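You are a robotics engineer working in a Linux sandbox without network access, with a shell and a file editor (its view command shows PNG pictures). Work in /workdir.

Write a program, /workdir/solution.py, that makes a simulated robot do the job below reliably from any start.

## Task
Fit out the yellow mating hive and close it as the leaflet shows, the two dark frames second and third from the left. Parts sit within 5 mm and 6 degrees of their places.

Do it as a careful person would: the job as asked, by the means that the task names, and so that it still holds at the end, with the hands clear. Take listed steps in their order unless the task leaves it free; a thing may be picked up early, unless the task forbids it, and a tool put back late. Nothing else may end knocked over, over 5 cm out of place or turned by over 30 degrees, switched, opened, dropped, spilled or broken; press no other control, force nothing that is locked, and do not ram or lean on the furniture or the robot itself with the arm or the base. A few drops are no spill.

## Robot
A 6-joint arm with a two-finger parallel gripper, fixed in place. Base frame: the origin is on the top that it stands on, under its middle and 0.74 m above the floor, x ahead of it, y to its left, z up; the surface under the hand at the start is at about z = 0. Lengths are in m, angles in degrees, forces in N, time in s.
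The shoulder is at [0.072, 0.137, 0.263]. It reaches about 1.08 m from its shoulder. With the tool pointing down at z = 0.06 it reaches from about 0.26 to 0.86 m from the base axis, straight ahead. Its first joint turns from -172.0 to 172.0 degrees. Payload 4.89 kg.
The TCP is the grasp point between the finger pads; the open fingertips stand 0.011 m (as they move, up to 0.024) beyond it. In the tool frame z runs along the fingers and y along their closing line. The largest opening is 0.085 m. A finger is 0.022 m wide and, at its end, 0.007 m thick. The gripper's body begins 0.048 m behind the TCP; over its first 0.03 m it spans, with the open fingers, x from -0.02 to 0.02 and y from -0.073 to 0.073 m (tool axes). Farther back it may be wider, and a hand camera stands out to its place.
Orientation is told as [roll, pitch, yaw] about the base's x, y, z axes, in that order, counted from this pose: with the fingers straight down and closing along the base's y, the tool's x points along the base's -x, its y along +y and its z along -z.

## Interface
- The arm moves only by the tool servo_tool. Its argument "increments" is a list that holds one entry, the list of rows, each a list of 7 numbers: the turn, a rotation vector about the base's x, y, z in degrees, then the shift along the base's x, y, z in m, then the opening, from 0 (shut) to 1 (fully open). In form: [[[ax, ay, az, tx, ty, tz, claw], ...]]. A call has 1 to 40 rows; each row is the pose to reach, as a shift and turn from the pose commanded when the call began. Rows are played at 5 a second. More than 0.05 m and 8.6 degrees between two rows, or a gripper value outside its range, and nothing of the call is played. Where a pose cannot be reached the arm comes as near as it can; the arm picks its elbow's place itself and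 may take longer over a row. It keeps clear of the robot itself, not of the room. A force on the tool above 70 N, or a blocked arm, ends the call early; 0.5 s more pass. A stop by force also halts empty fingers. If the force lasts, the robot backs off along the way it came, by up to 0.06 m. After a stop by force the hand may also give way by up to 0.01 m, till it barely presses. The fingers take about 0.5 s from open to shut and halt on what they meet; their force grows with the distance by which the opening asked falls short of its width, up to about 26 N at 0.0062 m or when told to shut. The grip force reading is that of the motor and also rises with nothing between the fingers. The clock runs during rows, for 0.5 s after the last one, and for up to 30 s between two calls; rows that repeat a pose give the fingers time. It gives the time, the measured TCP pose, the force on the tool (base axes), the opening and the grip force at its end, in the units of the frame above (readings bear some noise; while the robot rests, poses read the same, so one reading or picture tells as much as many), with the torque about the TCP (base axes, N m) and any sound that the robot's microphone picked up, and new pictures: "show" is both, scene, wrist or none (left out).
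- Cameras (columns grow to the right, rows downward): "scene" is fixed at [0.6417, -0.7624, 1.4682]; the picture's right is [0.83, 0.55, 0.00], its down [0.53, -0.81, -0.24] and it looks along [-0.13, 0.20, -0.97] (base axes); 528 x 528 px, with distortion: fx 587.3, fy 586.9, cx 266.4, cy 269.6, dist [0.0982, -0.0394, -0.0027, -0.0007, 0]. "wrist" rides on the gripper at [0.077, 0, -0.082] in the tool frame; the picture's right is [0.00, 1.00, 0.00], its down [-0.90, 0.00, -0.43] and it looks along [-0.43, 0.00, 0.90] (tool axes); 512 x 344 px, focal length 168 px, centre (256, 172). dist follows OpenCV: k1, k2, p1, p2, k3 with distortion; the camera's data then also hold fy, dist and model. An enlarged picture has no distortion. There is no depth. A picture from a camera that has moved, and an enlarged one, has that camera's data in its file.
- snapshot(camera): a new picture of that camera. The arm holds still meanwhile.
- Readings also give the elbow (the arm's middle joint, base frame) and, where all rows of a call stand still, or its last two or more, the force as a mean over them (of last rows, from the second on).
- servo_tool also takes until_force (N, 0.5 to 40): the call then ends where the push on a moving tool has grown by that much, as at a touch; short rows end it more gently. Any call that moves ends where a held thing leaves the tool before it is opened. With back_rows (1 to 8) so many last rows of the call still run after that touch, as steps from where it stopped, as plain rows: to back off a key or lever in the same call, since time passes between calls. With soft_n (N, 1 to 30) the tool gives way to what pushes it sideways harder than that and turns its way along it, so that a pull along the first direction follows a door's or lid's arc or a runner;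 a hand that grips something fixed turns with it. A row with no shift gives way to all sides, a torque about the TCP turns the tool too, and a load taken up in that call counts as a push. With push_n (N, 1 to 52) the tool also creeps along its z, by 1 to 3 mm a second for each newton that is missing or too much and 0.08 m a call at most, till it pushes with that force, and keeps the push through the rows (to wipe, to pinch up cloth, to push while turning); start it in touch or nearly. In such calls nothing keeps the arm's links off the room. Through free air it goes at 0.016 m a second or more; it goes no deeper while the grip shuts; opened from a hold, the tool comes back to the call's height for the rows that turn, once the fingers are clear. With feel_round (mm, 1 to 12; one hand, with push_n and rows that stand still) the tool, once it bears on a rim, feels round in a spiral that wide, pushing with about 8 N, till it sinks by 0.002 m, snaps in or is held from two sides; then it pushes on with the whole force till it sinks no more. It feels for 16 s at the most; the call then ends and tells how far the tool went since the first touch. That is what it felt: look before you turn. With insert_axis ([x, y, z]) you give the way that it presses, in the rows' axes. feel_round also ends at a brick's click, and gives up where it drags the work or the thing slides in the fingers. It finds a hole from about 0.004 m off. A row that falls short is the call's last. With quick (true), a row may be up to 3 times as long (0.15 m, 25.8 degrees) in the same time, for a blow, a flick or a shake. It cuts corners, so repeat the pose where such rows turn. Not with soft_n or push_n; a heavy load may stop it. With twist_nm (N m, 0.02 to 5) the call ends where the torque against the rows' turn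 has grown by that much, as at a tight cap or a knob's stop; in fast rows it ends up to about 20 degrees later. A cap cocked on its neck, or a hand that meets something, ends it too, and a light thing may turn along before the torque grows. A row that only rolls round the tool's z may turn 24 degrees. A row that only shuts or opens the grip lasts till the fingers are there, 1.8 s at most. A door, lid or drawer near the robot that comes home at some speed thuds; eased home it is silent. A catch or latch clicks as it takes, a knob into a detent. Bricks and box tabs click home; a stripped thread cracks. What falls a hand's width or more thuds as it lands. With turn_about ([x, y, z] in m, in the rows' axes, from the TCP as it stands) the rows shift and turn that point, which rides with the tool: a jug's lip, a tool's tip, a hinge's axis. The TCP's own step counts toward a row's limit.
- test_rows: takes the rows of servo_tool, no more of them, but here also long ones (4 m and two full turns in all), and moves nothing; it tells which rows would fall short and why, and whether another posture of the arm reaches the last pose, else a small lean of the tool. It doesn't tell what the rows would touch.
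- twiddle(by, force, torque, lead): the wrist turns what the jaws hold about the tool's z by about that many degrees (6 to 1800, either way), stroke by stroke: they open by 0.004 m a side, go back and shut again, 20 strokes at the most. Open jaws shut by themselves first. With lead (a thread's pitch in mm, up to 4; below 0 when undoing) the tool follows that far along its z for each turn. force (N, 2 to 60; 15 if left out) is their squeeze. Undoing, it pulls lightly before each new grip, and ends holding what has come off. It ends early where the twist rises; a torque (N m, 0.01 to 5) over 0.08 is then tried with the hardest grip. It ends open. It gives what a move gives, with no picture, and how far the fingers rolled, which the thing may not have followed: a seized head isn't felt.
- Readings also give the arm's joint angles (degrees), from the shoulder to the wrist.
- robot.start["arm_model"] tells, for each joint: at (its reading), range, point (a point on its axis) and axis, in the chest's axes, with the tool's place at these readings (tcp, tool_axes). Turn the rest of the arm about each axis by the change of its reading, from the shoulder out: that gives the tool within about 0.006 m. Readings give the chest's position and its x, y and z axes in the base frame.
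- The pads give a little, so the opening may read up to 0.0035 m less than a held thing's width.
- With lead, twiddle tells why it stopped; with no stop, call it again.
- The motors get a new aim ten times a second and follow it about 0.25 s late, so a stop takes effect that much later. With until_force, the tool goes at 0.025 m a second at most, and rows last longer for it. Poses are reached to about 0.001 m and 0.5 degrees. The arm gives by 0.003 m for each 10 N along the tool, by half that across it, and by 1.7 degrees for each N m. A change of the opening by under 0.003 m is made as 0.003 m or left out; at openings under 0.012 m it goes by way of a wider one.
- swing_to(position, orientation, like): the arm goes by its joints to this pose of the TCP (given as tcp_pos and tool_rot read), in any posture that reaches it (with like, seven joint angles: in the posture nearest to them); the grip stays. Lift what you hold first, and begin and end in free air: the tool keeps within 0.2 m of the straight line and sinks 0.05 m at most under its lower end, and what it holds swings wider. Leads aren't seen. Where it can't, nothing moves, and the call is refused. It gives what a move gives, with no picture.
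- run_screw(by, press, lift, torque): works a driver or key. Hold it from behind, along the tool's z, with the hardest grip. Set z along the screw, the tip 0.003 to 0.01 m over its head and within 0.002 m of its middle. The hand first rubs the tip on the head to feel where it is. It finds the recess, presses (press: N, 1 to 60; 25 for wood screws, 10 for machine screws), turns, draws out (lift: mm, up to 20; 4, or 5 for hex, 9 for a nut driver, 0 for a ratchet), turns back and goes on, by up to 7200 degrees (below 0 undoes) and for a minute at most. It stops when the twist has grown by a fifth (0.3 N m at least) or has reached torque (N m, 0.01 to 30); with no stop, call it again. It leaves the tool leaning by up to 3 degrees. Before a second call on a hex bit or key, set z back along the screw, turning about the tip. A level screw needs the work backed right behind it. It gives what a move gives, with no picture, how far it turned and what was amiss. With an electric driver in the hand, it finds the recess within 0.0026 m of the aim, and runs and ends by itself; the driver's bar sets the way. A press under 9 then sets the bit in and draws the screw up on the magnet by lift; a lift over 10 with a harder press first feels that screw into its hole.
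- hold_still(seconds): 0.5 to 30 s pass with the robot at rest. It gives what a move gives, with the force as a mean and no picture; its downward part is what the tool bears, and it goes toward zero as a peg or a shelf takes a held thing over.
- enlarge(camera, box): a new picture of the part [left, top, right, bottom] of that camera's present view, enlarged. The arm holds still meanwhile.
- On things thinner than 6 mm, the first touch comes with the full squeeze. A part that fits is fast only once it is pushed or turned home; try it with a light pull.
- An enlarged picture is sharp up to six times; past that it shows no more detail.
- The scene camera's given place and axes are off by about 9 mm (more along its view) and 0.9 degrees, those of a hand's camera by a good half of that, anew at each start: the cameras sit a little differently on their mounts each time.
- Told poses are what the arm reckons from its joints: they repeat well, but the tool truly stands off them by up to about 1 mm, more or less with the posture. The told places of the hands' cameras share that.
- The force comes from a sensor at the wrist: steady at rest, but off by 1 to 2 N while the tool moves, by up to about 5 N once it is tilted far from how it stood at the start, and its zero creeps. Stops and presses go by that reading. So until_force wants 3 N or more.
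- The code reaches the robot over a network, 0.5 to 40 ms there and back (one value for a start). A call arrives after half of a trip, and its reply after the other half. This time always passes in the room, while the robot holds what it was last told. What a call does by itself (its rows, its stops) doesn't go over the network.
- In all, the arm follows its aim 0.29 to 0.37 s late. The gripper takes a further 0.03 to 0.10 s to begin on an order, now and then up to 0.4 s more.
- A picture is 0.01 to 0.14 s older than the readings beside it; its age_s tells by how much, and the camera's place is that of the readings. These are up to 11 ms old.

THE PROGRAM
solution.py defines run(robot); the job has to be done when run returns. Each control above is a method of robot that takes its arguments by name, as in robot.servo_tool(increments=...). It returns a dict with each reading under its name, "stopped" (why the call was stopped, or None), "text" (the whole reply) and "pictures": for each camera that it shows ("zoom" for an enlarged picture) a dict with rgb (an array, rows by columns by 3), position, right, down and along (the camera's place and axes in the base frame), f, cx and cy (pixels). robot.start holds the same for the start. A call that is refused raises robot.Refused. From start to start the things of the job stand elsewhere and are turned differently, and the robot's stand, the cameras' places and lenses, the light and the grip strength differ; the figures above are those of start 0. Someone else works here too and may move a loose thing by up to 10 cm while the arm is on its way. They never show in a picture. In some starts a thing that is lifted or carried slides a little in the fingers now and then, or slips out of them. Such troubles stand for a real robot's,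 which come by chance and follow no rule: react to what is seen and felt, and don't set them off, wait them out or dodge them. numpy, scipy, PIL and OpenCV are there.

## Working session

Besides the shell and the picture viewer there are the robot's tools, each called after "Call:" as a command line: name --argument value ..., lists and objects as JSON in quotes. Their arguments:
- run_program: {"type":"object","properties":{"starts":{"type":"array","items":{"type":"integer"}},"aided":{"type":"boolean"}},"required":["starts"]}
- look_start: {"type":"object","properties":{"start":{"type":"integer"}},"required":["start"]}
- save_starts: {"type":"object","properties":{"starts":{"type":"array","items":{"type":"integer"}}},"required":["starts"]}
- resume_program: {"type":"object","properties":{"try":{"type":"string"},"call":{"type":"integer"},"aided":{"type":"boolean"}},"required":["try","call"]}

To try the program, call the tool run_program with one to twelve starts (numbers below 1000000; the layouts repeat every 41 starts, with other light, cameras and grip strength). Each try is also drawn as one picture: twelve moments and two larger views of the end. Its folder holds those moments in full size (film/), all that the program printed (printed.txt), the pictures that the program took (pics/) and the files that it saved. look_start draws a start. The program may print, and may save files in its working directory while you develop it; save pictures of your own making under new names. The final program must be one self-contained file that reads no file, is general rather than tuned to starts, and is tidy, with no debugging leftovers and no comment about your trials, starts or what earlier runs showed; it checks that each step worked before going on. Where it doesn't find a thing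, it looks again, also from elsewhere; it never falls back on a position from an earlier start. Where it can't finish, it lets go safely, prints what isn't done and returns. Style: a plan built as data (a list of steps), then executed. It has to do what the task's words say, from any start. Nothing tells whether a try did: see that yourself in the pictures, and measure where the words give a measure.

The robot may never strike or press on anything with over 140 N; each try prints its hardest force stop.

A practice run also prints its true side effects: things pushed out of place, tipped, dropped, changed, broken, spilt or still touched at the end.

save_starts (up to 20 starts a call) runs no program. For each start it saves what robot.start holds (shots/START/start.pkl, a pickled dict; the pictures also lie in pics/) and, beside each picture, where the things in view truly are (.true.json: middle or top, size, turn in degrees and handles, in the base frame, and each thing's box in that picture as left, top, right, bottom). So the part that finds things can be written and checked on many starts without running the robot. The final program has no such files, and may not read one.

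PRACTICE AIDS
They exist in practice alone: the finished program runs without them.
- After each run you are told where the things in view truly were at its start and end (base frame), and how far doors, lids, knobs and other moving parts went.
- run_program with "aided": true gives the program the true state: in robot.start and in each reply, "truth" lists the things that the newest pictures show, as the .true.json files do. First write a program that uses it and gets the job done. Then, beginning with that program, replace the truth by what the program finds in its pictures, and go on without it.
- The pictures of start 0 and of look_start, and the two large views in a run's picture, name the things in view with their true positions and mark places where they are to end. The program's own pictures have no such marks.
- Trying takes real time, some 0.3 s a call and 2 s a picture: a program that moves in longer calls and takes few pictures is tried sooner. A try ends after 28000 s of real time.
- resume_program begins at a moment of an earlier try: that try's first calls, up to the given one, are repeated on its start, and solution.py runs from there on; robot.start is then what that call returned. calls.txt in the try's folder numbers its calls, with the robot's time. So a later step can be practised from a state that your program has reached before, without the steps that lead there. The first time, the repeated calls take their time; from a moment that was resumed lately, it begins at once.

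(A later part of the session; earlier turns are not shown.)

```bash
cd /workdir && cat src/f_search.py src/g_arm.py
```

```text
# ---------------------------------------------------------------- searching the table top

def resting(shape, attitude):
    """The pose of a shape in that attitude, with its middle over the origin and its foot at z = 0."""
    middle = apply(attitude, shape.middle)
    return shift(-middle[0], -middle[1], -apply(attitude, shape.corners)[:, 2].min()) @ attitude


def template(shape, pose, cell):
    """Weighted points that should show a colour, and points round the outline that should not."""
    count = int(shape.radius / cell) + 3
    grid = np.mgrid[-count:count + 1, -count:count + 1, 2:3].reshape(3, -1).T * [cell, cell, shape.radius]
    eyes = [shift(*apply(pose, shape.middle)) @ turn("z", azimuth) @ turn("x", lean)
            for azimuth, lean in [(0, 0)] + [(azimuth, 30) for azimuth in range(0, 360, 60)]]
    surface = []
    for eye in eyes:
        local = inverse(pose) @ eye
        reach, face = shape.cast(apply(local, grid), np.tile(-local[:3, 2], (len(grid), 1)))
        hit = np.isfinite(reach)
        surface.append(np.column_stack([apply(eye, grid[hit]) - reach[hit, None] * eye[:3, 2], shape.colours[face[hit]]]))
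    top, around = surface[0], apply(eyes[0], grid)[:, :2]
    apart = np.linalg.norm(around[:, None] - top[:, :2], axis=2)
    ring = (apart.min(1) > 1.2 * cell) & (apart.min(1) < 2.6 * cell)
    outside = np.column_stack([around[ring], top[apart[ring].argmin(1), 2:]])
    inside = top[apart[ring].min(0) < 3.7 * cell]
    groups = [np.random.default_rng(0).permutation(group)[:120] for group in (np.vstack(surface), inside, outside)]
    weights = [np.full(len(group), weight / len(group)) for group, weight in zip(groups, (0.5, 0.5, -0.7))]
    return np.vstack(groups)[:, :3], np.vstack(groups)[:, 3].astype(int), np.concatenate(weights)


def colour_slice(views, xs, ys, height, colour):
    """The chance of a colour at each point of a level plane, as a mean over the views."""
    plane = np.stack(np.broadcast_arrays(xs[:, None], ys, height), axis=-1)
    total, count = 0.0, 0.8
    for view in views:
        pixels = view.project(plane).clip(-9, 9999)
        shows = view.shows(plane, pixels)
        total, count = total + shows * view.camera.chances(view.sample(pixels, 0.7), colour), count + shows
    return (total / count).astype(np.float32)


def search(shape, attitudes, views, centre, span, floor, most):
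    """The likeliest poses of a shape that rests at the height `floor`, within `span` of `centre`."""
    cell = np.clip(shape.radius / 13, 0.0025, 0.012)
    inner, margin = int(span / cell), int(shape.radius / cell) + 5
    xs, ys = (middle + cell * np.arange(-inner - margin, inner + margin + 1) for middle in centre[:2])
    layer = lru_cache(None)(lambda level, colour: colour_slice(views, xs, ys, floor + level * 2 * cell, colour))
    found = []
    for attitude in attitudes:
        pose = resting(shape, attitude)
        points, colours, weights = template(shape, pose, cell)
        layers = [weight * layer(level, colour) for level, colour, weight
                  in zip(np.round(points[:, 2] / (2 * cell)), colours, weights)]
        yaws = np.arange(0, 360, 8)
        scores = np.zeros((len(yaws), 2 * inner + 1, 2 * inner + 1), np.float32)
        for score, yaw in zip(scores, yaws):
            for image, (i, j) in zip(layers, np.round(apply(turn("z", yaw), points)[:, :2] / cell).astype(int) + margin):
                score += image[i:i + 2 * inner + 1, j:j + 2 * inner + 1]
        peaks = np.argwhere((scores == maximum_filter(scores, (7, 9, 9), mode=("wrap", "nearest", "nearest"))) & (scores > 0.06))
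        found += [(scores[k, i, j], shift(xs[i + margin], ys[j + margin], floor) @ turn("z", yaws[k]) @ pose)
                  for k, i, j in peaks]
    poses = []
    for _, pose in sorted(found, key=lambda item: -item[0]):
        if len(poses) < most and all(misfit(shape, pose, other) > 1.7 * cell for other in poses):
            poses.append(pose)
    return poses


def misfit(shape, pose, other):
    """How far the shape in one pose sticks out of itself in the other; none for a turn that it is alike in."""
    return shape.distance(apply(inverse(other) @ pose, shape.corners)).max()


def cover(shape, pose, views, others=()):
    """How far the surface of a shape has its own colours in the views, from 0 to 1."""
    chances = [np.zeros(3)]
    for view in views:
        eye = view.pose[:3, 3]
        aims = np.random.default_rng(0).uniform(shape.low, shape.high, (150, 3))
        rays = unit(aims - apply(inverse(pose), eye))
        reach, face = shape.cast(apply(inverse(pose), eye), rays)
        hit = np.isfinite(reach)
        points, colours = eye + reach[hit, None] * rays[hit] @ pose[:3, :3].T, shape.colours[face[hit]]
        keep = view.frames(view.project(points)) & unhidden(points, eye, view.in_front_of(shape) + list(others))
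        if keep.any():
            chances.append(view.camera.chances(view.sample(view.project(points[keep])[None], 0.7)[0], colours[keep]))
    return np.concatenate(chances).mean()


# ---------------------------------------------------------------- the arm

HUB = np.array([0.06, 0.0, 0.263])
UPPER_ARM, FOREARM, SIDE_STEP, WRIST_STEP, TOOL_LENGTH = 0.425, 0.392, 0.134, 0.1, 0.242
JOINT_LIMITS = np.array([(-165, 165), (-85, 105), (16, 158), (-55, 260), (20, 160), (-170, 170)]).T
POST_TURN = -95  # beyond this turn of the base, the arm comes near the post on its stand
DOWN = turn("y", 180)
CAMERA_IN_TOOL = shift(0.077, 0, -0.082) @ turn("y", -25.5) @ turn("z", 90)


def arm_frames(joints):
    """The frames of the shoulder, elbow, wrist, wrist centre and tool."""
    shoulder = shift(*HUB) @ turn("z", joints[0])
    elbow = shoulder @ turn("y", joints[1]) @ shift(z=UPPER_ARM)
    wrist = elbow @ turn("y", joints[2]) @ shift(z=FOREARM) @ turn("y", -joints[3])
    centre = wrist @ shift(WRIST_STEP, SIDE_STEP)
    tool = centre @ turn("x", 90 - joints[4]) @ turn("z", -joints[5]) @ DOWN @ shift(z=TOOL_LENGTH)
    return shoulder, elbow, wrist, centre, tool


def tool_pose(joints):
    return arm_frames(joints)[-1]


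def joints_for(tool):
    """The joint angles that give this pose of the tool, or None."""
    centre = tool[:3, 3] - TOOL_LENGTH * tool[:3, 2] - HUB
    radius = np.hypot(*centre[:2])
    if radius < SIDE_STEP + 0.05:
        return None
    base = heading(centre) - np.degrees(np.arcsin(SIDE_STEP / radius))
    axes = turn("z", -base) @ tool @ DOWN
    pitch, lean, roll = np.arctan2(axes[0, 2], axes[2, 2]), -np.arcsin(axes[1, 2]), np.arctan2(axes[1, 0], axes[1, 1])
    out = np.sqrt(radius ** 2 - SIDE_STEP ** 2) - WRIST_STEP * np.cos(pitch)
    up = centre[2] + WRIST_STEP * np.sin(pitch)
    bend = np.arccos(np.clip((out ** 2 + up ** 2 - UPPER_ARM ** 2 - FOREARM ** 2) / (2 * UPPER_ARM * FOREARM), -1, 1))
    lift = np.arctan2(out, up) - np.arctan2(FOREARM * np.sin(bend), UPPER_ARM + FOREARM * np.cos(bend))
    joints = np.array([base, *np.degrees([lift, bend, lift + bend - pitch, np.pi / 2 - lean, -roll])])
    return joints if ((joints > JOINT_LIMITS[0]) & (joints < JOINT_LIMITS[1])).all() else None


def limbs(joints):
    """The arm as capsules (end, end, radius): shoulder, upper arm, elbow, forearm (two) and wrist (three)."""
    shoulder, elbow, wrist, centre, tool = arm_frames(joints)
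    forearm = elbow @ turn("y", joints[2])
    ends = [(shoulder, (0, 0.06, 0), shoulder, (0, 0.158, 0), 0.064),
            (shoulder, (0, 0.138, 0), elbow, (0, 0.138, 0), 0.062),
            (elbow, (0, 0.138, 0), elbow, (0, 0.007, 0), 0.082),
            (elbow, (0, 0.007, 0), wrist, (0, 0.007, 0), 0.05),
            (forearm, (0, 0.007, FOREARM - 0.1), forearm, (0, 0.007, FOREARM - 0.035), 0.074),
            (wrist, (0, -0.035, 0), wrist, (0, 0.15, 0), 0.048),
            (centre, (-0.12, 0, 0), centre, (0.02, 0, 0), 0.05),
            (tool, (0, 0, -0.27), tool, (0, 0, -0.17), 0.05)]
    return [(apply(a, at_a), apply(b, at_b), radius) for a, at_a, b, at_b, radius in ends]


def upright(joints):
    """Joint angles with the same turn of base and wrist, and the hand high over the table."""
    return np.array([joints[0], 0, 80, 80, 90, joints[5]])


def raised(joints, carried, height):
    """Joint angles at which the hand and its load are at least that high: straight up, where the arm reaches."""
    tool = tool_pose(joints)
    lack = max(0.0, height - min(apply(tool @ pose, shape.corners)[:, 2].min() for shape, pose in carried))
    above = joints_for(shift(z=lack) @ tool)
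    if above is not None and np.abs(above - joints).max() < 60:
        return above
    return joints - np.array([0, 1, 0, 1, 0, 0]) * np.degrees(lack / np.hypot(*(tool[:2, 3] - HUB[:2])))


def capsule_gap(points, start, end, radius):
    run = end - start
    along = np.clip((points - start) @ run / (run @ run), 0, 1)
    return np.sqrt(((points - start - along[:, None] * run) ** 2).sum(1).min()) - radius


class Room:
    """The (shape, pose) bodies that are to be kept clear of, with the table and the robot's stand."""

    ENOUGH = 0.03

    def __init__(self, bodies):
        self.bodies, self.sweeps = list(bodies) + FIXTURES, {}
        self.wires = [apply(pose, shape.wire) for shape, pose in self.bodies]
        self.lows, self.highs = (np.array([end(wire, axis=0) for wire in self.wires]) for end in (np.min, np.max))

    def near(self, points, reach):
        return np.flatnonzero(((points.min(0) - reach < self.highs) & (points.max(0) + reach > self.lows)).all(1))

    def gap_to(self, shape, pose, enough=ENOUGH, table=True):
        corners = apply(pose, shape.corners)
        gaps = [gap(shape, pose, *self.bodies[i], enough) for i in self.near(corners, enough)]
        return min(gaps + [enough] + [corners[:, 2].min()] * table)

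    def gap_to_arm(self, joints, carried=()):
        """The clearance of the limbs beyond the shoulder from the bodies, each other and what the wrist carries."""
        tool, capsules = tool_pose(joints), limbs(joints)
        least = min(self.ENOUGH, capsule_gap(np.linspace(*capsules[-2][:2], 8), *capsules[1]) - 0.057)
        for number, (start, end, radius) in enumerate(capsules[1:]):
            wires = [self.wires[i] for i in self.near(np.array([start, end]), radius + self.ENOUGH)
                     if number > 0 or self.bodies[i][0] is not STAND]
            wires += [apply(tool @ pose, shape.wire[::3]) for shape, pose in carried if number in (0, 2)]
            gaps = [capsule_gap(wire, start, end, radius) for wire in wires]
            least = min(least, min(start[2], end[2]) - radius, *gaps)
        return least

    def gap_to_shoulder(self, base):
        if base not in self.sweeps:
            shoulder = limbs([base, 0, 90, 90, 90, 0])[0]
            self.sweeps[base] = min([self.ENOUGH] + [capsule_gap(wire, *shoulder) for wire in self.wires[:-1]])
        return self.sweeps[base]

    def lets_turn(self, start, goal):
        """Whether the base can turn from one angle to the other without its shoulder sweeping anything."""
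        least = min(-0.007, self.gap_to_shoulder(round(start)) - 0.0005)
        return all(self.gap_to_shoulder(round(base)) > least for base in np.linspace(start, goal, int(abs(goal - start) / 4) + 2))

    def clearance(self, joints, carried):
        """The clearance of the whole robot; that of the big limbs counts threefold."""
        tool = tool_pose(joints)
        return min([3 * self.gap_to_arm(joints, carried)] + [self.gap_to(shape, tool @ pose) for shape, pose in carried])

    def route(self, start, goal, carried):
        """Joint angles to pass through on a free way from start to goal, or None. Long ways pass over the parts."""
        short = np.linalg.norm((tool_pose(start) - tool_pose(goal))[:3, 3]) < 0.06
        ways = [[start, raised(start, carried, height), raised(goal, carried, height), goal]
                for height in (0.0, 0.125, 0.15, 0.19, 0.24, 0.31) if height or short]
        ways.append([start, upright(start), upright(goal), goal])
        if min(start[0], goal[0]) < POST_TURN:
            ways += [[*way[:2], *([max(end[0], POST_TURN), *end[1:]] for end in way[1:3]), *way[2:]] for way in ways]
        at_ends = min(self.clearance(end, carried) for end in (start, goal))
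        for margin in (min(0.02, at_ends - 0.003), min(0.008, at_ends - 0.005)):
            for way in ways if self.lets_turn(start[0], goal[0]) else ():
                legs = zip(np.array(way), np.array(way[1:]))
                steps = np.vstack([np.linspace(a, b, int(np.abs(b - a).max() / 2) + 2) for a, b in legs])
                if all(self.clearance(joints, carried) > margin for joints in steps[::2]):
                    return steps
        return None


class Arm:
    """Moves the robot and keeps its latest readings."""

    def __init__(self, robot):
        self.robot, self.opening = robot, FULL_OPENING
        self.note(robot.start)

    def note(self, reply):
        self.reply, self.width = reply, reply["grip_width"]
        self.pose = shift(*reply["tcp_pos"])
        self.pose[:3, :3] = Rotation.from_euler("xyz", reply["tool_rot"], degrees=True).as_matrix() @ DOWN[:3, :3]
        self.joints = np.delete(reply["joint angles"], 2)
        return reply.get("stopped")

    def play(self, poses, **guards):
        """Pass through the poses, one a row. Tells why the robot stopped on the way, if it did."""
        origin, rows = self.pose, []
        for number, pose in enumerate(poses, 1):
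            rows.append([*rotation_between(origin, pose), *(pose - origin)[:3, 3], self.opening / FULL_OPENING])
            if len(rows) == 40 or np.linalg.norm(rows[-1][:3]) > 150 or number == len(poses):
                stopped = self.note(self.robot.servo_tool(increments=[np.array(rows).tolist()], **guards))
                if stopped:
                    return stopped
                if "out of reach" in self.reply["text"] and np.linalg.norm((self.pose - pose)[:3, 3]) > 0.003:
                    raise Trouble("a pose was out of the arm's reach")
                origin, rows = pose, []
        return None

    def follow(self, poses, speed, **guards):
        """Go along a chain of poses, easing in and out."""
        poses = [self.pose] + list(poses)
        lengths = [max(np.linalg.norm((b - a)[:3, 3]), np.linalg.norm(rotation_between(a, b)) / 200, 1e-6)
                   for a, b in zip(poses, poses[1:])]
        marks = np.concatenate([[0], np.cumsum(lengths)])
        count = int(marks[-1] / (speed * 0.2)) + (3 if speed > 0.03 else 1)
        paces = np.minimum(np.minimum(np.arange(1, count + 1), np.arange(count, 0, -1)), 3 if speed > 0.03 else 1)
        at = np.minimum(marks[-1] * np.cumsum(paces) / paces.sum(), marks[-1])
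        rows = np.tile(np.eye(4), (count, 1, 1))
        rows[:, :3, :3] = Slerp(marks, Rotation.from_matrix(np.array(poses)[:, :3, :3]))(at).as_matrix()
        rows[:, :3, 3] = np.column_stack([np.interp(at, marks, np.array(poses)[:, axis, 3]) for axis in range(3)])
        return self.play([*rows, rows[-1]], **guards)

    def move(self, pose, speed=0.08, **guards):
        return self.follow([pose], speed, **guards)

    def swing(self, steps, speed=0.17):
        stopped = self.follow([tool_pose(joints) for joints in steps[1:]], speed)
        if stopped:
            raise Trouble(f"the arm was stopped on its way ({stopped})")

    def set_fingers(self, opening):
        self.opening = float(np.clip(opening, 0, FULL_OPENING))
        return self.play([self.pose] * 3)

    def straighten_wrist(self):
        """Bring the wrist to the posture that joints_for plans with, in short swings that leave the base alone."""
        if self.joints[4] > 0:
            return
        for joints in np.linspace(self.joints, joints_for(self.pose), 6)[1:]:
            pose = tool_pose(joints)
            orientation = Rotation.from_matrix((pose @ DOWN)[:3, :3]).as_euler("xyz", degrees=True)
            self.note(self.robot.swing_to(position=pose[:3, 3].tolist(), orientation=orientation.tolist(),
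                                          like=np.insert(joints, 2, 0).tolist()))
```

```bash
cd /workdir && cat src/h_bench.py src/i_things.py src/j_find.py
```

```text
# ---------------------------------------------------------------- getting about and taking pictures

class Bench:
    """The robot at its table, and what it knows of the things there."""

    def __init__(self, robot):
        self.robot, self.arm, self.camera = robot, Arm(robot), Camera(robot.start["pictures"]["wrist"])
        self.things = [Thing(name) for name, kind in KINDS.items() for _ in range(kind.count)]
        self.hive, self.leaflet = self.first("hive"), self.first("leaflet")
        self.load, self.load_pose, self.load_width = None, None, None
        self.leaflet_home, self.wide_views = None, []

    def first(self, name):
        return next(thing for thing in self.things if thing.name == name)

    def known(self):
        return [thing for thing in self.things if thing.pose is not None]

    def riders(self, thing):
        """What moves with a thing: with the hive, the parts that are seated in it."""
        return [other for other in self.things if thing is self.hive and other.seat is not None]

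    def settle(self, thing, pose):
        thing.pose = pose
        for rider in self.riders(thing):
            rider.pose = pose @ rider.seat

    def seat(self, thing):
        """Count a part as belonging to the hive from now on."""
        thing.seat = inverse(self.hive.pose) @ thing.pose
        self.hive.looks = joined([(self.hive.looks, np.eye(4)), (thing.shape, thing.seat)])

    def bodies(self, *without):
        return [(thing.shape, thing.pose) for thing in self.known() if thing is not self.load and thing not in without]

    def carried(self):
        """The hand and its load, in the tool's frame."""
        if self.load is None:
            return [(hand(self.arm.opening), np.eye(4))]
        return [(hand(max(self.arm.width, 0)), np.eye(4)), (self.load.shape, self.load_pose)]

    def travel(self, joints):
        """Go to these joint angles if there is a free way."""
        steps = Room(self.bodies()).route(self.arm.joints, joints, self.carried())
        if steps is not None:
            self.arm.swing(steps, 0.13 if self.load else 0.2)
        return steps is not None

    def picture(self, points=None):
        """A picture from where the hand is, enlarged on the points as far as they fit in."""
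        size, zoom = self.camera.size, 1
        if points is not None:
            local = apply(inverse(self.arm.pose @ CAMERA_IN_TOOL @ twist(self.camera.correction)), points)
            pixels = size / 2 + self.camera.focal * local[:, :2] / local[:, 2:].clip(0.01)
            low, high = pixels.min(0).clip(0, size), pixels.max(0).clip(0, size)
            zoom = min(5, (size / (high - low + 16)).min())
        if zoom < 1.15:
            picture = self.robot.snapshot(camera="wrist")["pictures"]["wrist"]
        else:
            corner = ((low + high - size / zoom) / 2).clip(0, size - size / zoom)
            frame = [int(value) for value in (*corner, *(corner + size / zoom))]
            picture = self.robot.enlarge(camera="wrist", box=frame)["pictures"]["zoom"]
        robot = FIXTURES + [(UPPER_LIMB, arm_frames(self.arm.joints)[1])]
        return View(picture, self.camera, [(shape, self.arm.pose @ pose) for shape, pose in self.carried()] + robot)

    def overlook(self, reach, height, target):
        """A wide picture of the target from high up, taken without turning the arm's base."""
        centre = shift(*apply(shift(*HUB) @ turn("z", self.arm.joints[0]), (reach, SIDE_STEP, height)))
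        options = []
        for yaw, pitch in itertools.product(range(0, 360, 15), range(-40, 51, 10)):
            tool = centre @ turn("z", yaw) @ turn("y", pitch) @ DOWN @ shift(z=TOOL_LENGTH)
            joints, eye = joints_for(tool), tool @ CAMERA_IN_TOOL @ turn("x", 15)
            if joints is not None and joints[1] < 30:
                miss = angle_between(eye[:3, 2], target - eye[:3, 3])
                options.append((miss + 0.03 * np.abs(joints - self.arm.joints).max(), joints))
        self.arm.swing(np.linspace(self.arm.joints, min(options, key=lambda option: option[0])[1], 60), 0.2)
        return self.picture()

    def look_at(self, points, count, subject=(), earlier=()):
        """Pictures of the points from as different sides as can be reached."""
        centre = (points.min(0) + points.max(0)) / 2
        nearest = 0.22 + 0.7 * np.linalg.norm(points - centre, axis=1).max()
        probes = centre + 0.4 * (points[::max(1, len(points) // 8)] - centre)
        others, room, options = self.bodies(*subject), Room(self.bodies()), []
        for azimuth, lean, far in itertools.product(range(0, 360, 30), (15, 33), (1, 1.4, 1.9)):
            stand = shift(*centre) @ turn("z", azimuth) @ turn("x", 180 + lean) @ shift(z=-nearest * far)
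            hidden = 1 - unhidden(probes, stand[:3, 3], others).mean()
            for roll in range(0, 360, 45):
                eye = stand @ turn("z", roll) @ turn("x", -10)
                joints = joints_for(eye @ inverse(CAMERA_IN_TOOL))
                if joints is not None:
                    options.append((0.8 * far + 3 * hidden + max(0, angle_between(tool_pose(joints)[:3, 2], (0, 0, -1)) - 30) / 30,
                                    eye, joints))
        views = []
        for _ in range(count):
            eyes = [view.pose for view in [*earlier, *views]]

            def cost(option):
                alike = sum(1.5 * np.exp(-(angle_between(option[1][:3, 3] - centre, eye[:3, 3] - centre) / 35) ** 2)
                            + 0.6 * np.exp(-(angle_between(option[1][:3, 1], eye[:3, 1]) / 60) ** 2) for eye in eyes)
                return option[0] + alike + np.abs((option[2] - self.arm.joints) * [2, 1, 1, 1, 1, 1]).max() / 300

            free = (joints for _, _, joints in sorted(options, key=cost)
                    if room.clearance(joints, self.carried()) > 0.025 and room.lets_turn(self.arm.joints[0], joints[0]))
            if any(self.travel(joints) for joints in itertools.islice(free, 12)):
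                views.append(self.picture(points))
        return views


# ---------------------------------------------------------------- the things, and where to hold them

Grip = namedtuple("Grip", "pose width cost")
LEANS = (0, -12, 12, -22, 22, -32, 32)
ALL_ROUND = tuple(range(-180, 180, 15))


def grips(point, across, width, depths, leans=LEANS, cost=0.0, slant=0):
    """Grips that close along the heading `across`, with the fingertips `depths` past the point (mm).

    The tool leans about its closing line; the first of the depths costs least.
    """
    frame = shift(*np.multiply(point, MM)) @ turn("z", across - 90) @ turn("x", slant) @ DOWN
    return [Grip(frame @ turn("y", lean) @ shift(z=depth * MM - fingertip(width * MM)) @ turn("z", side), width * MM,
                 cost + 0.6 * rank)
            for (rank, depth), lean, side in itertools.product(enumerate(depths), leans, (0, 180))]


def round_grips(top, width, depths):
    return [grip for across in range(0, 180, 15) for grip in grips((0, 0, top), across, width, depths)]


def bar_grips(top, width):
    """Grips on a frame's top bar; those from which the camera sees the frame's foot cost least."""
    return [grip._replace(cost=grip.cost + (grip.pose[2, 0] > -0.15)) for y in (0, -25, 25)
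            for grip in grips((0, y, top), 0, width, (11, 8, 6), cost=abs(y) / 20)]


HANDLE_LEANS = LEANS + (-42, 42)
SLIDE_GRIPS = (grips((0, -18, 43), 0, 15, (6, 3), range(-100, 101, 10))
               + [grip for z in (40, 47, 28) for grip in grips((0, -2.4, z), 0, 50, (7, 4), ALL_ROUND, cost=0.5)])
UPRIGHT = (np.eye(4),)
FALLEN = tuple(turn(axis, tilt) for axis in "xy" for tilt in (-90, -55, -25, 25, 55, 90)) + (turn("x", 180),)
HIVE_LIFT = 0.001
FURNISHINGS = ("hive", "basin", "leaflet", "parts board", "frame rack")
HANGING = ("excluder", "pale frame", "dark frame")

# `turns`: in how many positions about its upright axis it is alike; `plain`: the quality of a good match;
# `near`: the thing it is first looked for by; `floor`: the height it is likely to rest at.
Kind = namedtuple("Kind", "shape count turns plain near floor grips attitudes", defaults=((), UPRIGHT))
KINDS = {
    "hive": Kind(HIVE, 1, 1, 0.36, None, HIVE_LIFT),
    "leaflet": Kind(LEAFLET, 1, 1, 0.48, None, 0.0, grips((0, 54.7, 264.6), 90, 3.3, (30,), (0, -20, 20), slant=-30)),
    "basin": Kind(BASIN, 1, 2, 0.35, None, 0.0),
    "roof": Kind(ROOF, 1, 2, 0.6, None, 0.008, grips((0, 0, 62), 90, 18, (13, 11, 9))),
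    "crown board": Kind(CROWN, 1, 1, 0.55, None, 0.008, grips((2, 0, 22), 90, 16, (12, 10, 8), HANDLE_LEANS)
                        + grips((7, 0, 22), 0, 54, (12, 10, 8), HANDLE_LEANS, cost=1.0)),
    "parts board": Kind(TRAY, 1, 1, 0.45, "crown board", 0.0),
    "feeder": Kind(FEEDER, 1, 2, 0.58, "parts board", 0.008, grips((0, 0, 96), 90, 10, (22, 14))),
    "candy block": Kind(CANDY, 2, 2, 0.62, "parts board", 0.006, grips((0, 0, 89.7), 0, 28.4, (20, 14, 10, 7))),
    "queen cage": Kind(CAGE, 1, 12, 0.6, "parts board", 0.006, round_grips(58, 22, (12, 9))),
    "entrance slide": Kind(SLIDE, 1, 1, 0.6, "parts board", 0.006, SLIDE_GRIPS,
                           tuple(turn("x", tilt) for tilt in (0, 30, 55, -90, 180))),
    "cork": Kind(CORK, 1, 12, 0.6, "parts board", 0.006, round_grips(21, 32, (13, 10, 7))),
    "excluder": Kind(EXCLUDER, 1, 2, 0.52, "roof", 0.010, bar_grips(94, 12)),
    "frame rack": Kind(RACK, 1, 1, 0.35, "excluder", 0.0),
    "pale frame": Kind(PALE_FRAME, 3, 2, 0.44, "frame rack", 0.016, bar_grips(88, 16)),
    "dark frame": Kind(DARK_FRAME, 2, 2, 0.32, "frame rack", 0.016, bar_grips(88, 16)),
}


class Thing:
    """One thing on the table. Its pose is None while it is not found; once seated it rides with the hive."""

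    def __init__(self, name):
        self.name, self.kind, self.shape = name, KINDS[name], KINDS[name].shape
        self.looks, self.pose, self.seat, self.tried_grips = self.shape, None, None, []

    @property
    def middle(self):
        return apply(self.pose, self.shape.middle)

    def corners(self, margin=0.0):
        """The corners of a box round the thing."""
        return apply(self.pose, list(itertools.product(*zip(self.shape.low - margin, self.shape.high + margin))))

    def twins(self, pose):
        return [pose @ turn("z", 360 * k / self.kind.turns) for k in range(self.kind.turns)]

    def error(self, pose):
        """How far it is from a pose: a distance and an angle."""
        turned = min(np.linalg.norm(rotation_between(self.pose, twin)) for twin in self.twins(pose))
        angle = angle_between(self.pose[:3, 2], pose[:3, 2]) if self.kind.turns > 2 else turned
        return np.linalg.norm(self.middle - apply(pose, self.shape.middle)), angle


# ---------------------------------------------------------------- finding the things

SURE, FAIR = 0.8, 0.55
TABLE_QUARTERS = [(0.3, 0.3, 0.1), (0.7, 0.2, 0.0), (0.7, -0.25, 0.0), (0.3, -0.3, 0.0)]


def best_of(matches):
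    return max(matches, key=lambda match: match.quality, default=Match(None, 0.0))


def judge(bench, thing, pose, views, reach):
    """Fit a thing from a first guess. A good match has a quality near 1; wrong colours lower it."""
    shape = thing.looks
    others = bench.bodies(thing, *bench.riders(thing))
    if thing.name in FURNISHINGS or thing.seat is not None or len(views) < 2:
        lift, tilt = 0.3, 0.2
    else:
        lift, tilt = 3, 10 if shape is SLIDE or angle_between(pose[:3, 2], UP) > 4 else 1.5
    match = fit(shape, pose, views, (reach / MM, reach / MM, lift, tilt, tilt, 8), reach, others)
    return Match(match.pose, match.quality / thing.kind.plain * min(1, cover(shape, match.pose, views, others) / 0.55))


def seek(bench, thing, views, centre, span, attitudes):
    """The best match of a thing within `span` of `centre`."""
    filled = bench.riders(thing)
    most = 4 + 2 * thing.kind.count + len(attitudes) + 4 * (span > 0.4)
    guesses = [guess for shape in [thing.looks] + [SHEET] * (thing is bench.leaflet)
               for guess in search(shape, attitudes, views, centre, span, thing.kind.floor, most)
               if not filled or angle_between(guess[:3, 0], thing.pose[:3, 0]) < 90]
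    solid = [body for body in bench.bodies(thing) if thing is not bench.hive and body[0] not in (TRAY, RACK, CROWN)]

    def trial(guess):
        pose, quality = judge(bench, thing, guess, views, np.clip(thing.shape.radius / 8, 0.006, 0.02))
        return Match(pose, quality * (0.4 if any(overlap(thing.shape, pose, *body) for body in solid) else 1))

    matches = sorted(map(trial, guesses), key=lambda match: -match.quality)
    flips = (0, 180) if thing.kind.turns == 1 and not filled else (0,)
    return best_of(matches + [trial(match.pose @ turn("z", flip)) for match in matches[:2] for flip in flips])


def recognise(bench, thing, views, centre=None, span=0.13, attitudes=None):
    """Find a thing in the views, where it was or within `span` of `centre`. Tells whether it was found."""
    if not views:
        return False
    match = best_of([] if thing.pose is None else [judge(bench, thing, thing.pose, views, 0.005)])
    if match.quality < SURE:
        other = seek(bench, thing, views, thing.middle if centre is None else centre, span,
                     attitudes or thing.kind.attitudes)
        match = other if other.quality > 1.15 * match.quality or match.quality < FAIR else match
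    if match.quality > FAIR:
        bench.settle(thing, match.pose)
    return match.quality > FAIR


def find_rack(bench, views):
    """Place the rack, which is hard to see, by the things that hang in it."""
    rack, hung = bench.first("frame rack"), [thing for thing in bench.known() if thing.name in HANGING]
    rack.pose = None
    guesses = [shift(*thing.middle[:2]) @ turn("z", heading(thing.pose[:3, 0]) + side) @ shift(-notch * MM)
               for thing in hung[:1] for side in (0, 180) for notch in RACK_NOTCHES]
    held = [sum(abs(apply(inverse(guess), thing.middle)[0]) < 0.125 for thing in hung) for guess in guesses]
    rack.pose = best_of([judge(bench, rack, guess, views, 0.003)
                         for guess, count in zip(guesses, held) if count == max(held)]).pose


def spot_in_table(bench, thing, views):
    """Search the views for a thing by its neighbour, or else all over the table."""
    neighbour = bench.first(thing.kind.near) if thing.kind.near else None
    if thing.shape is RACK:
        find_rack(bench, views)
    elif neighbour not in bench.known() or not recognise(bench, thing, views, neighbour.middle, 0.3):
        recognise(bench, thing, views, (0.5, 0.0), 0.65)


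def area(centre, span):
    return np.array(list(itertools.product(*((middle - span, middle + span) for middle in centre[:2]), (0, 0.1))))


def locate(bench, thing, count=2):
    """Look at a thing closely. If it is not where it was, look round there, and then all over the table."""
    subject = [thing, *bench.riders(thing)]
    attitudes = thing.kind.attitudes + FALLEN * (thing.name not in FURNISHINGS)
    start = next((one.middle for one in (thing, bench.first(thing.kind.near or "hive")) if one.pose is not None), None)
    for centre, span, extra in ((start, 0, 0), (start, 0.14, 1), (start, 0.28, 1), ((0.55, 0.0), 0.5, 2)):
        if centre is None or (thing.pose is None and not span):
            continue
        if span:
            views = bench.look_at(area(centre, span), count + extra, subject)
            if not recognise(bench, thing, views, centre, span + 0.08, attitudes):
                continue
        for _ in range(2):
            before = thing.middle
            views = bench.look_at(thing.corners(0.015), count + extra, subject)
            if not recognise(bench, thing, views, attitudes=attitudes if span else None):
                break
            if np.linalg.norm(thing.middle - before) < 0.02:
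                return views
    raise Trouble(f"the {thing.name} was not found")


def calibrate(bench, views=()):
    """Learn how the camera sits on its mount: from the open finger pads, and from views of the hive."""
    blend = copy.copy(bench.wide_views[0])
    blend.rgb, blend.blurs = np.median([view.rgb for view in bench.wide_views], axis=0), {}
    (_, tool), *blend.foreground = blend.foreground
    for reach in (0.008, 0.003):
        bench.camera.certainty = Camera.AS_MOUNTED
        fit(OPEN_PADS, tool, [blend], [0.05] * 6, reach, calibrate=True)
    if views:
        pose = shift(z=HIVE_LIFT - bench.hive.pose[2, 3]) @ bench.hive.pose
        match = fit(HIVE, pose, views, (10, 10, 0.3, 0.05, 0.05, 4), 0.006, bench.bodies(bench.hive), calibrate=True)
        bench.settle(bench.hive, match.pose)


def survey(bench):
    """Look over the table from high up. The base stays still, as its shoulder might sweep the leaflet."""
    arm = bench.arm
    ready = arm.pose.copy()
    ready[:3, 3] = apply(shift(*HUB) @ turn("z", arm.joints[0]), (0.42, SIDE_STEP, 0.21))
    arm.move(ready, 0.15)
    arm.straighten_wrist()
    for stations in (((0.40, 0.6), (0.58, 0.45)), ((0.5, 0.55), (0.3, 0.5))):
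        for order, station in zip((1, -1), stations):
            bench.wide_views += [bench.overlook(*station, np.array(target)) for target in TABLE_QUARTERS[::order]]
        spot_things(bench)
        if bench.hive.pose is not None and bench.leaflet.pose is not None:
            return
    if bench.hive.pose is None:
        locate(bench, bench.hive)


def spot_things(bench):
    """Find in the wide views what shows in them; the frames are left for a closer look."""
    bench.camera.balance(bench.wide_views)
    calibrate(bench)
    for thing in bench.things:
        if thing.pose is None and thing.name not in ("dark frame", "pale frame"):
            spot_in_table(bench, thing, bench.wide_views)
        if thing is bench.hive and thing.pose is not None:
            calibrate(bench, bench.wide_views)


def take_stock(bench):
    """Look closely at the hive and at both boards."""
    views = bench.look_at(bench.hive.corners(0.02), 4, [bench.hive])
    if not recognise(bench, bench.hive, views):
        views = locate(bench, bench.hive, 4)
    bench.camera.balance(views + bench.wide_views)
    calibrate(bench, views + bench.wide_views[::2])
    for names in (("crown board", "parts board", "feeder", "candy block", "queen cage", "entrance slide", "cork"),
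                  ("roof", "excluder", "frame rack", "pale frame", "dark frame")):
        group = [thing for name in names for thing in bench.things if thing.name == name]
        known = [thing.corners(0.03) for thing in group if thing.pose is not None and thing.shape is not TRAY]
        views = bench.look_at(np.vstack(known), 3, group) if known else []
        for thing in group:
            if thing.pose is None or thing.shape is RACK or not recognise(bench, thing, views):
                thing.pose = None
                spot_in_table(bench, thing, views)
    for thing in bench.things:
        if thing.pose is None and thing.name not in FURNISHINGS:
            locate(bench, thing)
    find_rack(bench, views + bench.wide_views)
```

```bash
cd /workdir && cat src/k_choose.py src/l_hands.py
```

```text
# ---------------------------------------------------------------- choosing grips and places

STAND_OFF, LET_GO = 0.065, 0.0045
Transfer = namedtuple("Transfer", "cost grip opening rise spot drop")


class Spot(namedtuple("Spot", "base pose way")):
    """A place for a part in the frame of the `base` thing, or on the table; `way` leads there, in mm from it."""

    def poses(self, drop=0.0):
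        frame = np.eye(4) if self.base is None else self.base.pose
        return [frame @ shift(*np.multiply(offset, MM)) @ self.pose for offset in (*self.way, (0, 0, drop / MM))]


def at(x, y, z, yaw=0):
    return shift(x * MM, y * MM, z * MM) @ turn("z", yaw)


def tightness(clearance):
    return 0.5 * max(0.0, 0.007 / clearance - 1) if clearance > 0.0008 else np.inf


def slant_cost(tool):
    return (angle_between(tool[:3, 2], (0, 0, -1)) / 40) ** 1.5


def backed_off(tool):
    return [tool @ shift(z=-distance) for distance in (0, 0.008, 0.02, 0.04, STAND_OFF)]


def hand_gap(room, opening, tools):
    return min(room.gap_to(hand(opening), tool, 0.007) for tool in tools)


def within_reach(bench, room, tools):
    joints = [joints_for(tool) for tool in tools]
    return (all(angles is not None for angles in joints) and np.ptp(joints, axis=0).max() < 90
            and all(room.gap_to_arm(angles, [(hand(0.04), np.eye(4))]) > 0.002 for angles in joints)
            and room.lets_turn(bench.arm.joints[0], joints[0][0]))


def fits_round(shape, grip, opening):
    """Whether the fingers, this far open, get to their place without touching the part."""
    return all(gap(hand(opening), tool, shape, np.eye(4), 0.002) > 0.0007 for tool in backed_off(grip.pose)[:4])


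def pick_cost(bench, room, shape, pose, grip, rise):
    """What it costs to take a part with this grip, and how far to open for it."""
    tool = pose @ grip.pose
    lifted = [shift(z=rise * share) @ tool for share in (0, 0.3, 1)]
    if not within_reach(bench, room, [tool, backed_off(tool)[-1], lifted[-1]]) or not fits_round(shape, grip, grip.width + 0.003):
        return np.inf, None
    shut = hand_gap(room, grip.width, lifted)
    options = []
    for play in (0.012, 0.007, 0.004, 0.0025) if shut > 0.0008 else ():
        opening = grip.width + 2 * play
        if fits_round(shape, grip, opening):
            options.append((tightness(min(shut, hand_gap(room, opening, backed_off(tool)))) + tightness(play), opening))
            if options[-1][0] == 0:
                break
    return min(options, default=(np.inf, None))


def place_cost(bench, room, grip, spot):
    """What it costs to set a part down with this grip, and how far above its place to let go."""
    tools = [pose @ grip.pose for pose in spot.poses()]
    if not within_reach(bench, room, [tools[-1], tools[0], backed_off(tools[-1])[-1]]):
        return np.inf, None
    options = []
    for drop in (0.0, 0.002, 0.004, 0.006, 0.009, 0.012, 0.015):
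        if options and min(options)[0] < 150 * drop:
            break
        tools = [pose @ grip.pose for pose in spot.poses(drop)]
        way = [*tools, *(shift(z=height) @ tools[-1] for height in (0.01, 0.025))]
        clearance = min(hand_gap(room, grip.width, way), hand_gap(room, grip.width + LET_GO, backed_off(tools[-1])) + 0.002)
        options.append((tightness(clearance) + 150 * drop, drop))
    return min(options)


def best_transfer(bench, thing, pose, spots, without=(), limit=12.0):
    """The cheapest way to carry a thing from a pose to one of the spots with one grip, or None."""
    room = Room(bench.bodies(thing, *without))
    rise = next((rise for rise in (0.03, 0.06) if thing.name not in HANGING
                 and room.gap_to(thing.shape, shift(z=rise) @ pose) > 0.012), 0.11)
    spots = [spot._replace(pose=twin) for spot in spots for twin in thing.twins(spot.pose)]
    options = []
    for number, grip in enumerate(thing.kind.grips):
        start = joints_for(pose @ grip.pose)
        for spot in spots if start is not None else ():
            tool = spot.poses()[-1] @ grip.pose
            end = joints_for(tool)
            if end is not None:
                cost = grip.cost + slant_cost(pose @ grip.pose) + slant_cost(tool) + np.abs(end - start).max() / 500
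                cost += sum(angle_between(pose[:3, :3] @ grip.pose[:3, 2], way) < 6 for way in thing.tried_grips)
                options.append((cost + max(abs(start[5]), abs(end[5]), 140) / 30 - 140 / 30, number, spot))
    best, picks = None, {}
    for cost, number, spot in sorted(options, key=lambda option: option[0]):
        grip = thing.kind.grips[number]
        if cost > limit:
            break
        if number not in picks:
            picks[number] = pick_cost(bench, room, thing.shape, pose, grip, rise)
        if cost + picks[number][0] < limit:
            placing, drop = place_cost(bench, room, grip, spot)
            if cost + picks[number][0] + placing < limit:
                best = Transfer(cost + picks[number][0] + placing, grip, picks[number][1], rise, spot, drop)
                limit = 0.8 * best.cost - 0.1
    return best


def free_spots(bench, thing, attitudes=UPRIGHT, count=4):
    """Places on the table or a board with room all round, the roomiest and handiest first."""
    bodies = bench.bodies(thing)
    table = Delaunay(np.vstack([apply(pose, shape.corners)[:, :2] for shape, pose in bodies]))
    grid = np.mgrid[-0.2:1.1:0.02, -0.8:0.8:0.02, 1:2].transpose(1, 2, 3, 0)[:, :, 0]
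    points = grid.reshape(-1, 3)
    heights = np.max([np.zeros(len(points))] + [1 - shape.cast(apply(inverse(pose), points), np.tile(-pose[2, :3], (len(points), 1)))[0]
                                                for shape, pose in bodies + FIXTURES], axis=0)
    heights[table.find_simplex(points[:, :2]) < 0] = 1
    heights = heights.reshape(grid.shape[:2])
    footprint = np.hypot(*(thing.shape.high - thing.shape.low)[:2]) / 2
    flat = sum(0.02 * distance_transform_edt(np.abs(heights - level) < 0.004) for level in (0.0, 0.008))
    room = 0.02 * distance_transform_edt(heights < 0.012)
    score = np.where(flat > footprint + 0.015, np.minimum(room - footprint, 0.08), -1)
    score = score - 0.1 * np.abs(np.linalg.norm(grid[..., :2] - HUB[:2], axis=2) - 0.55)
    spots = []
    for _ in range(count):
        i, j = np.unravel_index(score.argmax(), score.shape)
        if score[i, j] > -0.5:
            spots += [Spot(None, shift(*grid[i, j, :2], heights[i, j]) @ turn("z", yaw) @ resting(thing.shape, attitude), [(0, 0, 25)])
                      for attitude in attitudes for yaw in range(0, 360 // thing.kind.turns, 45)]
        score[max(0, i - 4):i + 5, max(0, j - 4):j + 5] = -1
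    return spots


def rests(bench, thing):
    """Places to set a part down at, in order to take it with another grip."""
    if thing.shape is not SLIDE:
        return free_spots(bench, thing)
    hooked_on_walls = [Spot(bench.hive, at(73, side * 45.9, SPACER_Z - 34.3, 90 + 90 * side), [(0, -4 * side, 46), (0, 0, 12)])
                       for side in (1, -1)]
    return hooked_on_walls + free_spots(bench, thing, [turn("x", 56)], 2)


def next_transfer(bench, thing, spot):
    """What to carry next, and how, to get the thing to the spot: itself, maybe by way of a rest, or what blocks it."""
    direct = best_transfer(bench, thing, thing.pose, [spot])
    if direct and direct.cost < 7:
        return thing, direct
    for rest in rests(bench, thing):
        second = best_transfer(bench, thing, rest.poses()[-1], [spot], limit=direct.cost - 1 if direct else 10)
        first = second and best_transfer(bench, thing, thing.pose, [rest], limit=direct.cost - second.cost if direct else 12)
        if first:
            return thing, first
    if direct:
        return thing, direct
    places = thing.middle, spot.poses()[-1][:3, 3]
    loose = [other for other in bench.things if other.kind.grips and other.pose is not None and other.seat is None
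             and other not in (thing, bench.leaflet)]
    for other in sorted(loose, key=lambda other: other.shape.distance(apply(inverse(other.pose), places)).min())[:3]:
        if best_transfer(bench, thing, thing.pose, [spot, *rests(bench, thing)[:8]], [other]):
            aside = best_transfer(bench, other, other.pose, free_spots(bench, other))
            if aside:
                return other, aside
    raise Trouble(f"no way was found to take the {thing.name}")


# ---------------------------------------------------------------- taking and setting down

TOUCH = 4.0
NUDGES = [(0, 0), (0, 0), (1.2, 0), (-1.2, 0), (0, 1.2), (0, -1.2)]


def go_to(bench, tool):
    joints = joints_for(tool)
    if joints is None or not bench.travel(joints):
        raise Trouble("no free way was found for the arm")


def holds(bench, width):
    return max(width - 0.005, 0.001) < bench.arm.width < width + 0.003


def take(bench, thing, transfer):
    """Look once more from just above, reach in by feel, shut the fingers and lift."""
    arm, grip, planned = bench.arm, transfer.grip, thing.pose
    arm.opening = transfer.opening
    thing.tried_grips.append((planned @ grip.pose)[:3, 2])
    go_to(bench, backed_off(planned @ grip.pose)[-1])
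    if not recognise(bench, thing, [bench.picture(thing.corners(0.03))]):
        raise Trouble(f"the {thing.name} is not where it was")
    distance, angle = thing.error(planned)
    if distance > 0.006 or angle > 6:
        thing.tried_grips.pop()
        raise Trouble(f"the {thing.name} has moved")
    tool = nearest_twin(thing, thing.pose, planned) @ grip.pose
    if arm.follow(backed_off(tool)[::-4], 0.022, until_force=TOUCH) and np.linalg.norm((arm.pose - tool)[:3, 3]) > 0.003:
        raise Trouble(f"the hand met something on its way to the {thing.name}")
    arm.set_fingers(0)
    if not holds(bench, grip.width):
        raise Trouble(f"the fingers missed the {thing.name}")
    bench.load, bench.load_pose, bench.load_width = thing, inverse(grip.pose), grip.width
    if arm.move(shift(z=transfer.rise) @ arm.pose, 0.022, until_force=12) or not holds(bench, grip.width):
        raise Trouble(f"the {thing.name} did not come up")


def nearest_twin(thing, pose, like):
    """The pose, turned as near to `like` as the thing's symmetry allows."""
    if thing.kind.turns > 2:
        return pose @ turn("z", heading((inverse(pose) @ like)[:3, 0]))
    return min(thing.twins(pose), key=lambda twin: np.linalg.norm(rotation_between(twin, like)))


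def study_load(bench, views):
    """See how the part sits between the fingers; it may have slid down or swung since it was taken."""
    tool, load, others = bench.arm.pose, bench.load, bench.bodies()
    down = -UP @ tool[:3, :3]
    pivot = tool @ shift(z=fingertip(bench.load_width) - 0.005) @ turn("y", heading(down[[2, 0]]))

    def trial(slide, swing, leeway, reach):
        guess = pivot @ turn("y", swing) @ shift(z=slide) @ inverse(pivot) @ tool @ bench.load_pose
        pose, quality = fit(load.shape, guess, views, leeway, reach, others, pivot)
        return Match(pose, quality / load.kind.plain)

    best = trial(0, 0, (1, 0.5, 1.5, 0.5, 2, 0.5), 0.003)
    if best.quality < 1.1:
        slipped = best_of([trial(slide, swing, (2, 0.5, 4, 0.5, 8, 0.5), 0.005)
                           for slide in (0, 0.006) for swing in (0, -10, 10, -22, 22)])
        best = slipped if slipped.quality > 1.15 * best.quality else best
    if best.quality < 0.4:
        raise Trouble(f"the {load.name} is not seen in the hand")
    bench.load_pose = inverse(tool) @ best.pose


def line_up(bench, spot):
    """Hold the load over the spot, and see both in the same pictures."""
    arm, load = bench.arm, bench.load
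    for _ in range(4):
        hover = spot.poses()[0] @ inverse(bench.load_pose)
        go_to(bench, vantage(bench, hover, spot.base))
        here = apply(arm.pose @ bench.load_pose, load.shape.corners)
        views = [bench.picture(np.vstack([here, apply(spot.poses()[-1], load.shape.corners)]))]
        if spot.base is not None:
            views.append(bench.picture(spot.base.corners(0.01)))
        study_load(bench, views)
        if spot.base is not None:
            if not recognise(bench, bench.hive, views):
                raise Trouble("the hive is not where it was")
            if spot.base is not bench.hive:
                spot.base.pose = judge(bench, spot.base, spot.base.pose, views, 0.002).pose
        better = spot.poses()[0] @ inverse(bench.load_pose)
        if np.linalg.norm((better - hover)[:3, 3]) < 0.006 and np.linalg.norm(rotation_between(better, hover)) < 4:
            return
    raise Trouble(f"the {load.name} could not be lined up")


def vantage(bench, hover, base):
    """The hover pose, or one beside it if the load would hide what it is to go on."""
    if base is None or bench.load.shape.radius < 0.1:
        return hover
    room = Room(bench.bodies())
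    options = [shift(z=0.06) @ shift(*(side * unit(hover[:3, 1] * [1, 1, 0]) - back * unit(hover[:3, 3] * [1, 1, 0]))) @ hover
               for back in (0, 0.1) for side in (-0.14, 0.14)]
    return next((tool for tool in options if joints_for(tool) is not None
                 and room.clearance(joints_for(tool), bench.carried()) > 0.02), hover)


def set_down(bench, transfer):
    """Lower the load by feel till it sits on its spot; where it catches, lift it and line it up anew."""
    arm, thing, spot = bench.arm, bench.load, transfer.spot
    for nudge in NUDGES:
        line_up(bench, spot)
        grip = Grip(inverse(bench.load_pose), bench.load_width, 0)
        cost, drop = place_cost(bench, Room(bench.bodies()), grip, spot)
        if cost == np.inf and np.linalg.norm((grip.pose - transfer.grip.pose)[:3, 3]) > 0.003:
            raise Trouble(f"the {thing.name} has shifted too far in the hand")
        drop = drop if cost < np.inf else transfer.drop
        tools = [at(*nudge, 0) @ pose @ grip.pose for pose in spot.poses(drop)]
        if np.linalg.norm((arm.pose - tools[0])[:3, 3]) > 0.012:
            go_to(bench, tools[0])
        stopped = (arm.follow([*tools[:-1], shift(z=0.006) @ tools[-1]], 0.012, until_force=TOUCH)
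                   or arm.move(shift(z=0 if drop else -0.003) @ tools[-1], 0.006, until_force=TOUCH))
        if not holds(bench, bench.load_width):
            raise Trouble(f"the {thing.name} slipped out")
        if not stopped or arm.pose[2, 3] - tools[-1][2, 3] < 0.003:
            let_go(bench)
            thing.pose = spot.poses()[-1]
            return
        arm.follow([tool for tool in tools[::-1] if tool[2, 3] > arm.pose[2, 3]] or tools[:1], 0.03)
    raise Trouble(f"the {thing.name} would not go into its place")


def let_go(bench):
    arm = bench.arm
    bench.load.pose, bench.load = arm.pose @ bench.load_pose, None
    arm.set_fingers(bench.load_width + LET_GO)
    back_away(bench)


def back_away(bench):
    """Draw the hand back along its fingers, or upward where that is out of reach."""
    arm = bench.arm
    ways = [backed_off(arm.pose)[-1], shift(z=STAND_OFF) @ arm.pose, shift(z=STAND_OFF / 2) @ arm.pose]
    arm.move(next((tool for tool in ways if joints_for(tool) is not None), arm.pose), 0.025, until_force=8)


def recover(bench):
    """After trouble: put down what is still held, and get the hand clear."""
    arm, thing = bench.arm, bench.load
    if thing is not None and holds(bench, bench.load_width):
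        room, grip = Room(bench.bodies()), Grip(inverse(bench.load_pose), bench.load_width, 0)
        spots = [Spot(None, thing.pose, [(0, 0, 100)])] + rests(bench, thing)
        for spot in spots:
            cost, drop = place_cost(bench, room, grip, spot)
            if cost < 6:
                return set_down(bench, Transfer(cost, grip, None, None, spot, drop))
        arm.move(shift(z=-0.2) @ arm.pose, 0.015, until_force=TOUCH)
        return let_go(bench)
    if thing is not None:
        below = arm.pose @ bench.load_pose
        thing.pose, bench.load = shift(z=thing.kind.floor - apply(below, thing.shape.corners)[:, 2].min()) @ below, None
    elif arm.opening < arm.width:
        arm.set_fingers(arm.width + LET_GO)
    if Room(bench.bodies()).clearance(arm.joints, bench.carried()) < 0.02:
        back_away(bench)
    return None


def sits_well(bench, thing, spot):
    """Check in the pictures that a part that was let go is on its spot."""
    views = [bench.picture(thing.corners(0.03))]
    for last in (False, True):
        match = judge(bench, thing, spot.poses()[-1], views, 0.004)
        thing.pose = match.pose
        distance, angle = thing.error(spot.poses()[-1])
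        if match.quality > (0.4 if last else 0.65) and distance < 0.004 and angle < 5:
            found = inverse(spot.poses()[-1]) @ nearest_twin(thing, match.pose, spot.poses()[-1])
            thing.pose = spot.poses()[-1] @ shift(*found[:2, 3]) @ turn("z", heading(found[:3, 0]))
            return True
        if not last:
            views += bench.look_at(np.vstack([thing.corners(), bench.hive.corners()]), 2, bench.things, views)
            recognise(bench, bench.hive, views[1:])
    return False


def install(bench, name, base, pose, way):
    """Bring one part of that name to its place in the hive."""
    spot = Spot(bench.first(base), pose, way)
    loose = [thing for thing in bench.things if thing.name == name and thing.seat is None]
    thing = min(loose, key=lambda one: getattr(len(loose) > 1 and best_transfer(bench, one, one.pose, [spot]), "cost", np.inf))
    trouble = Trouble(f"the {name} does not stay in its place")
    for _ in range(8):
        try:
            locate(bench, thing, 2 + (thing.shape is SLIDE))
            carried, transfer = next_transfer(bench, thing, spot)
            if carried is not thing:
                locate(bench, carried)
            take(bench, carried, transfer)
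            set_down(bench, transfer)
            if carried is thing and transfer.spot.way is way and sits_well(bench, thing, transfer.spot):
                return bench.seat(thing)
        except Trouble as latest:
            trouble = latest
            print(f"Trying again: {trouble}.")
            recover(bench)
            locate(bench, bench.hive)
    raise trouble
```

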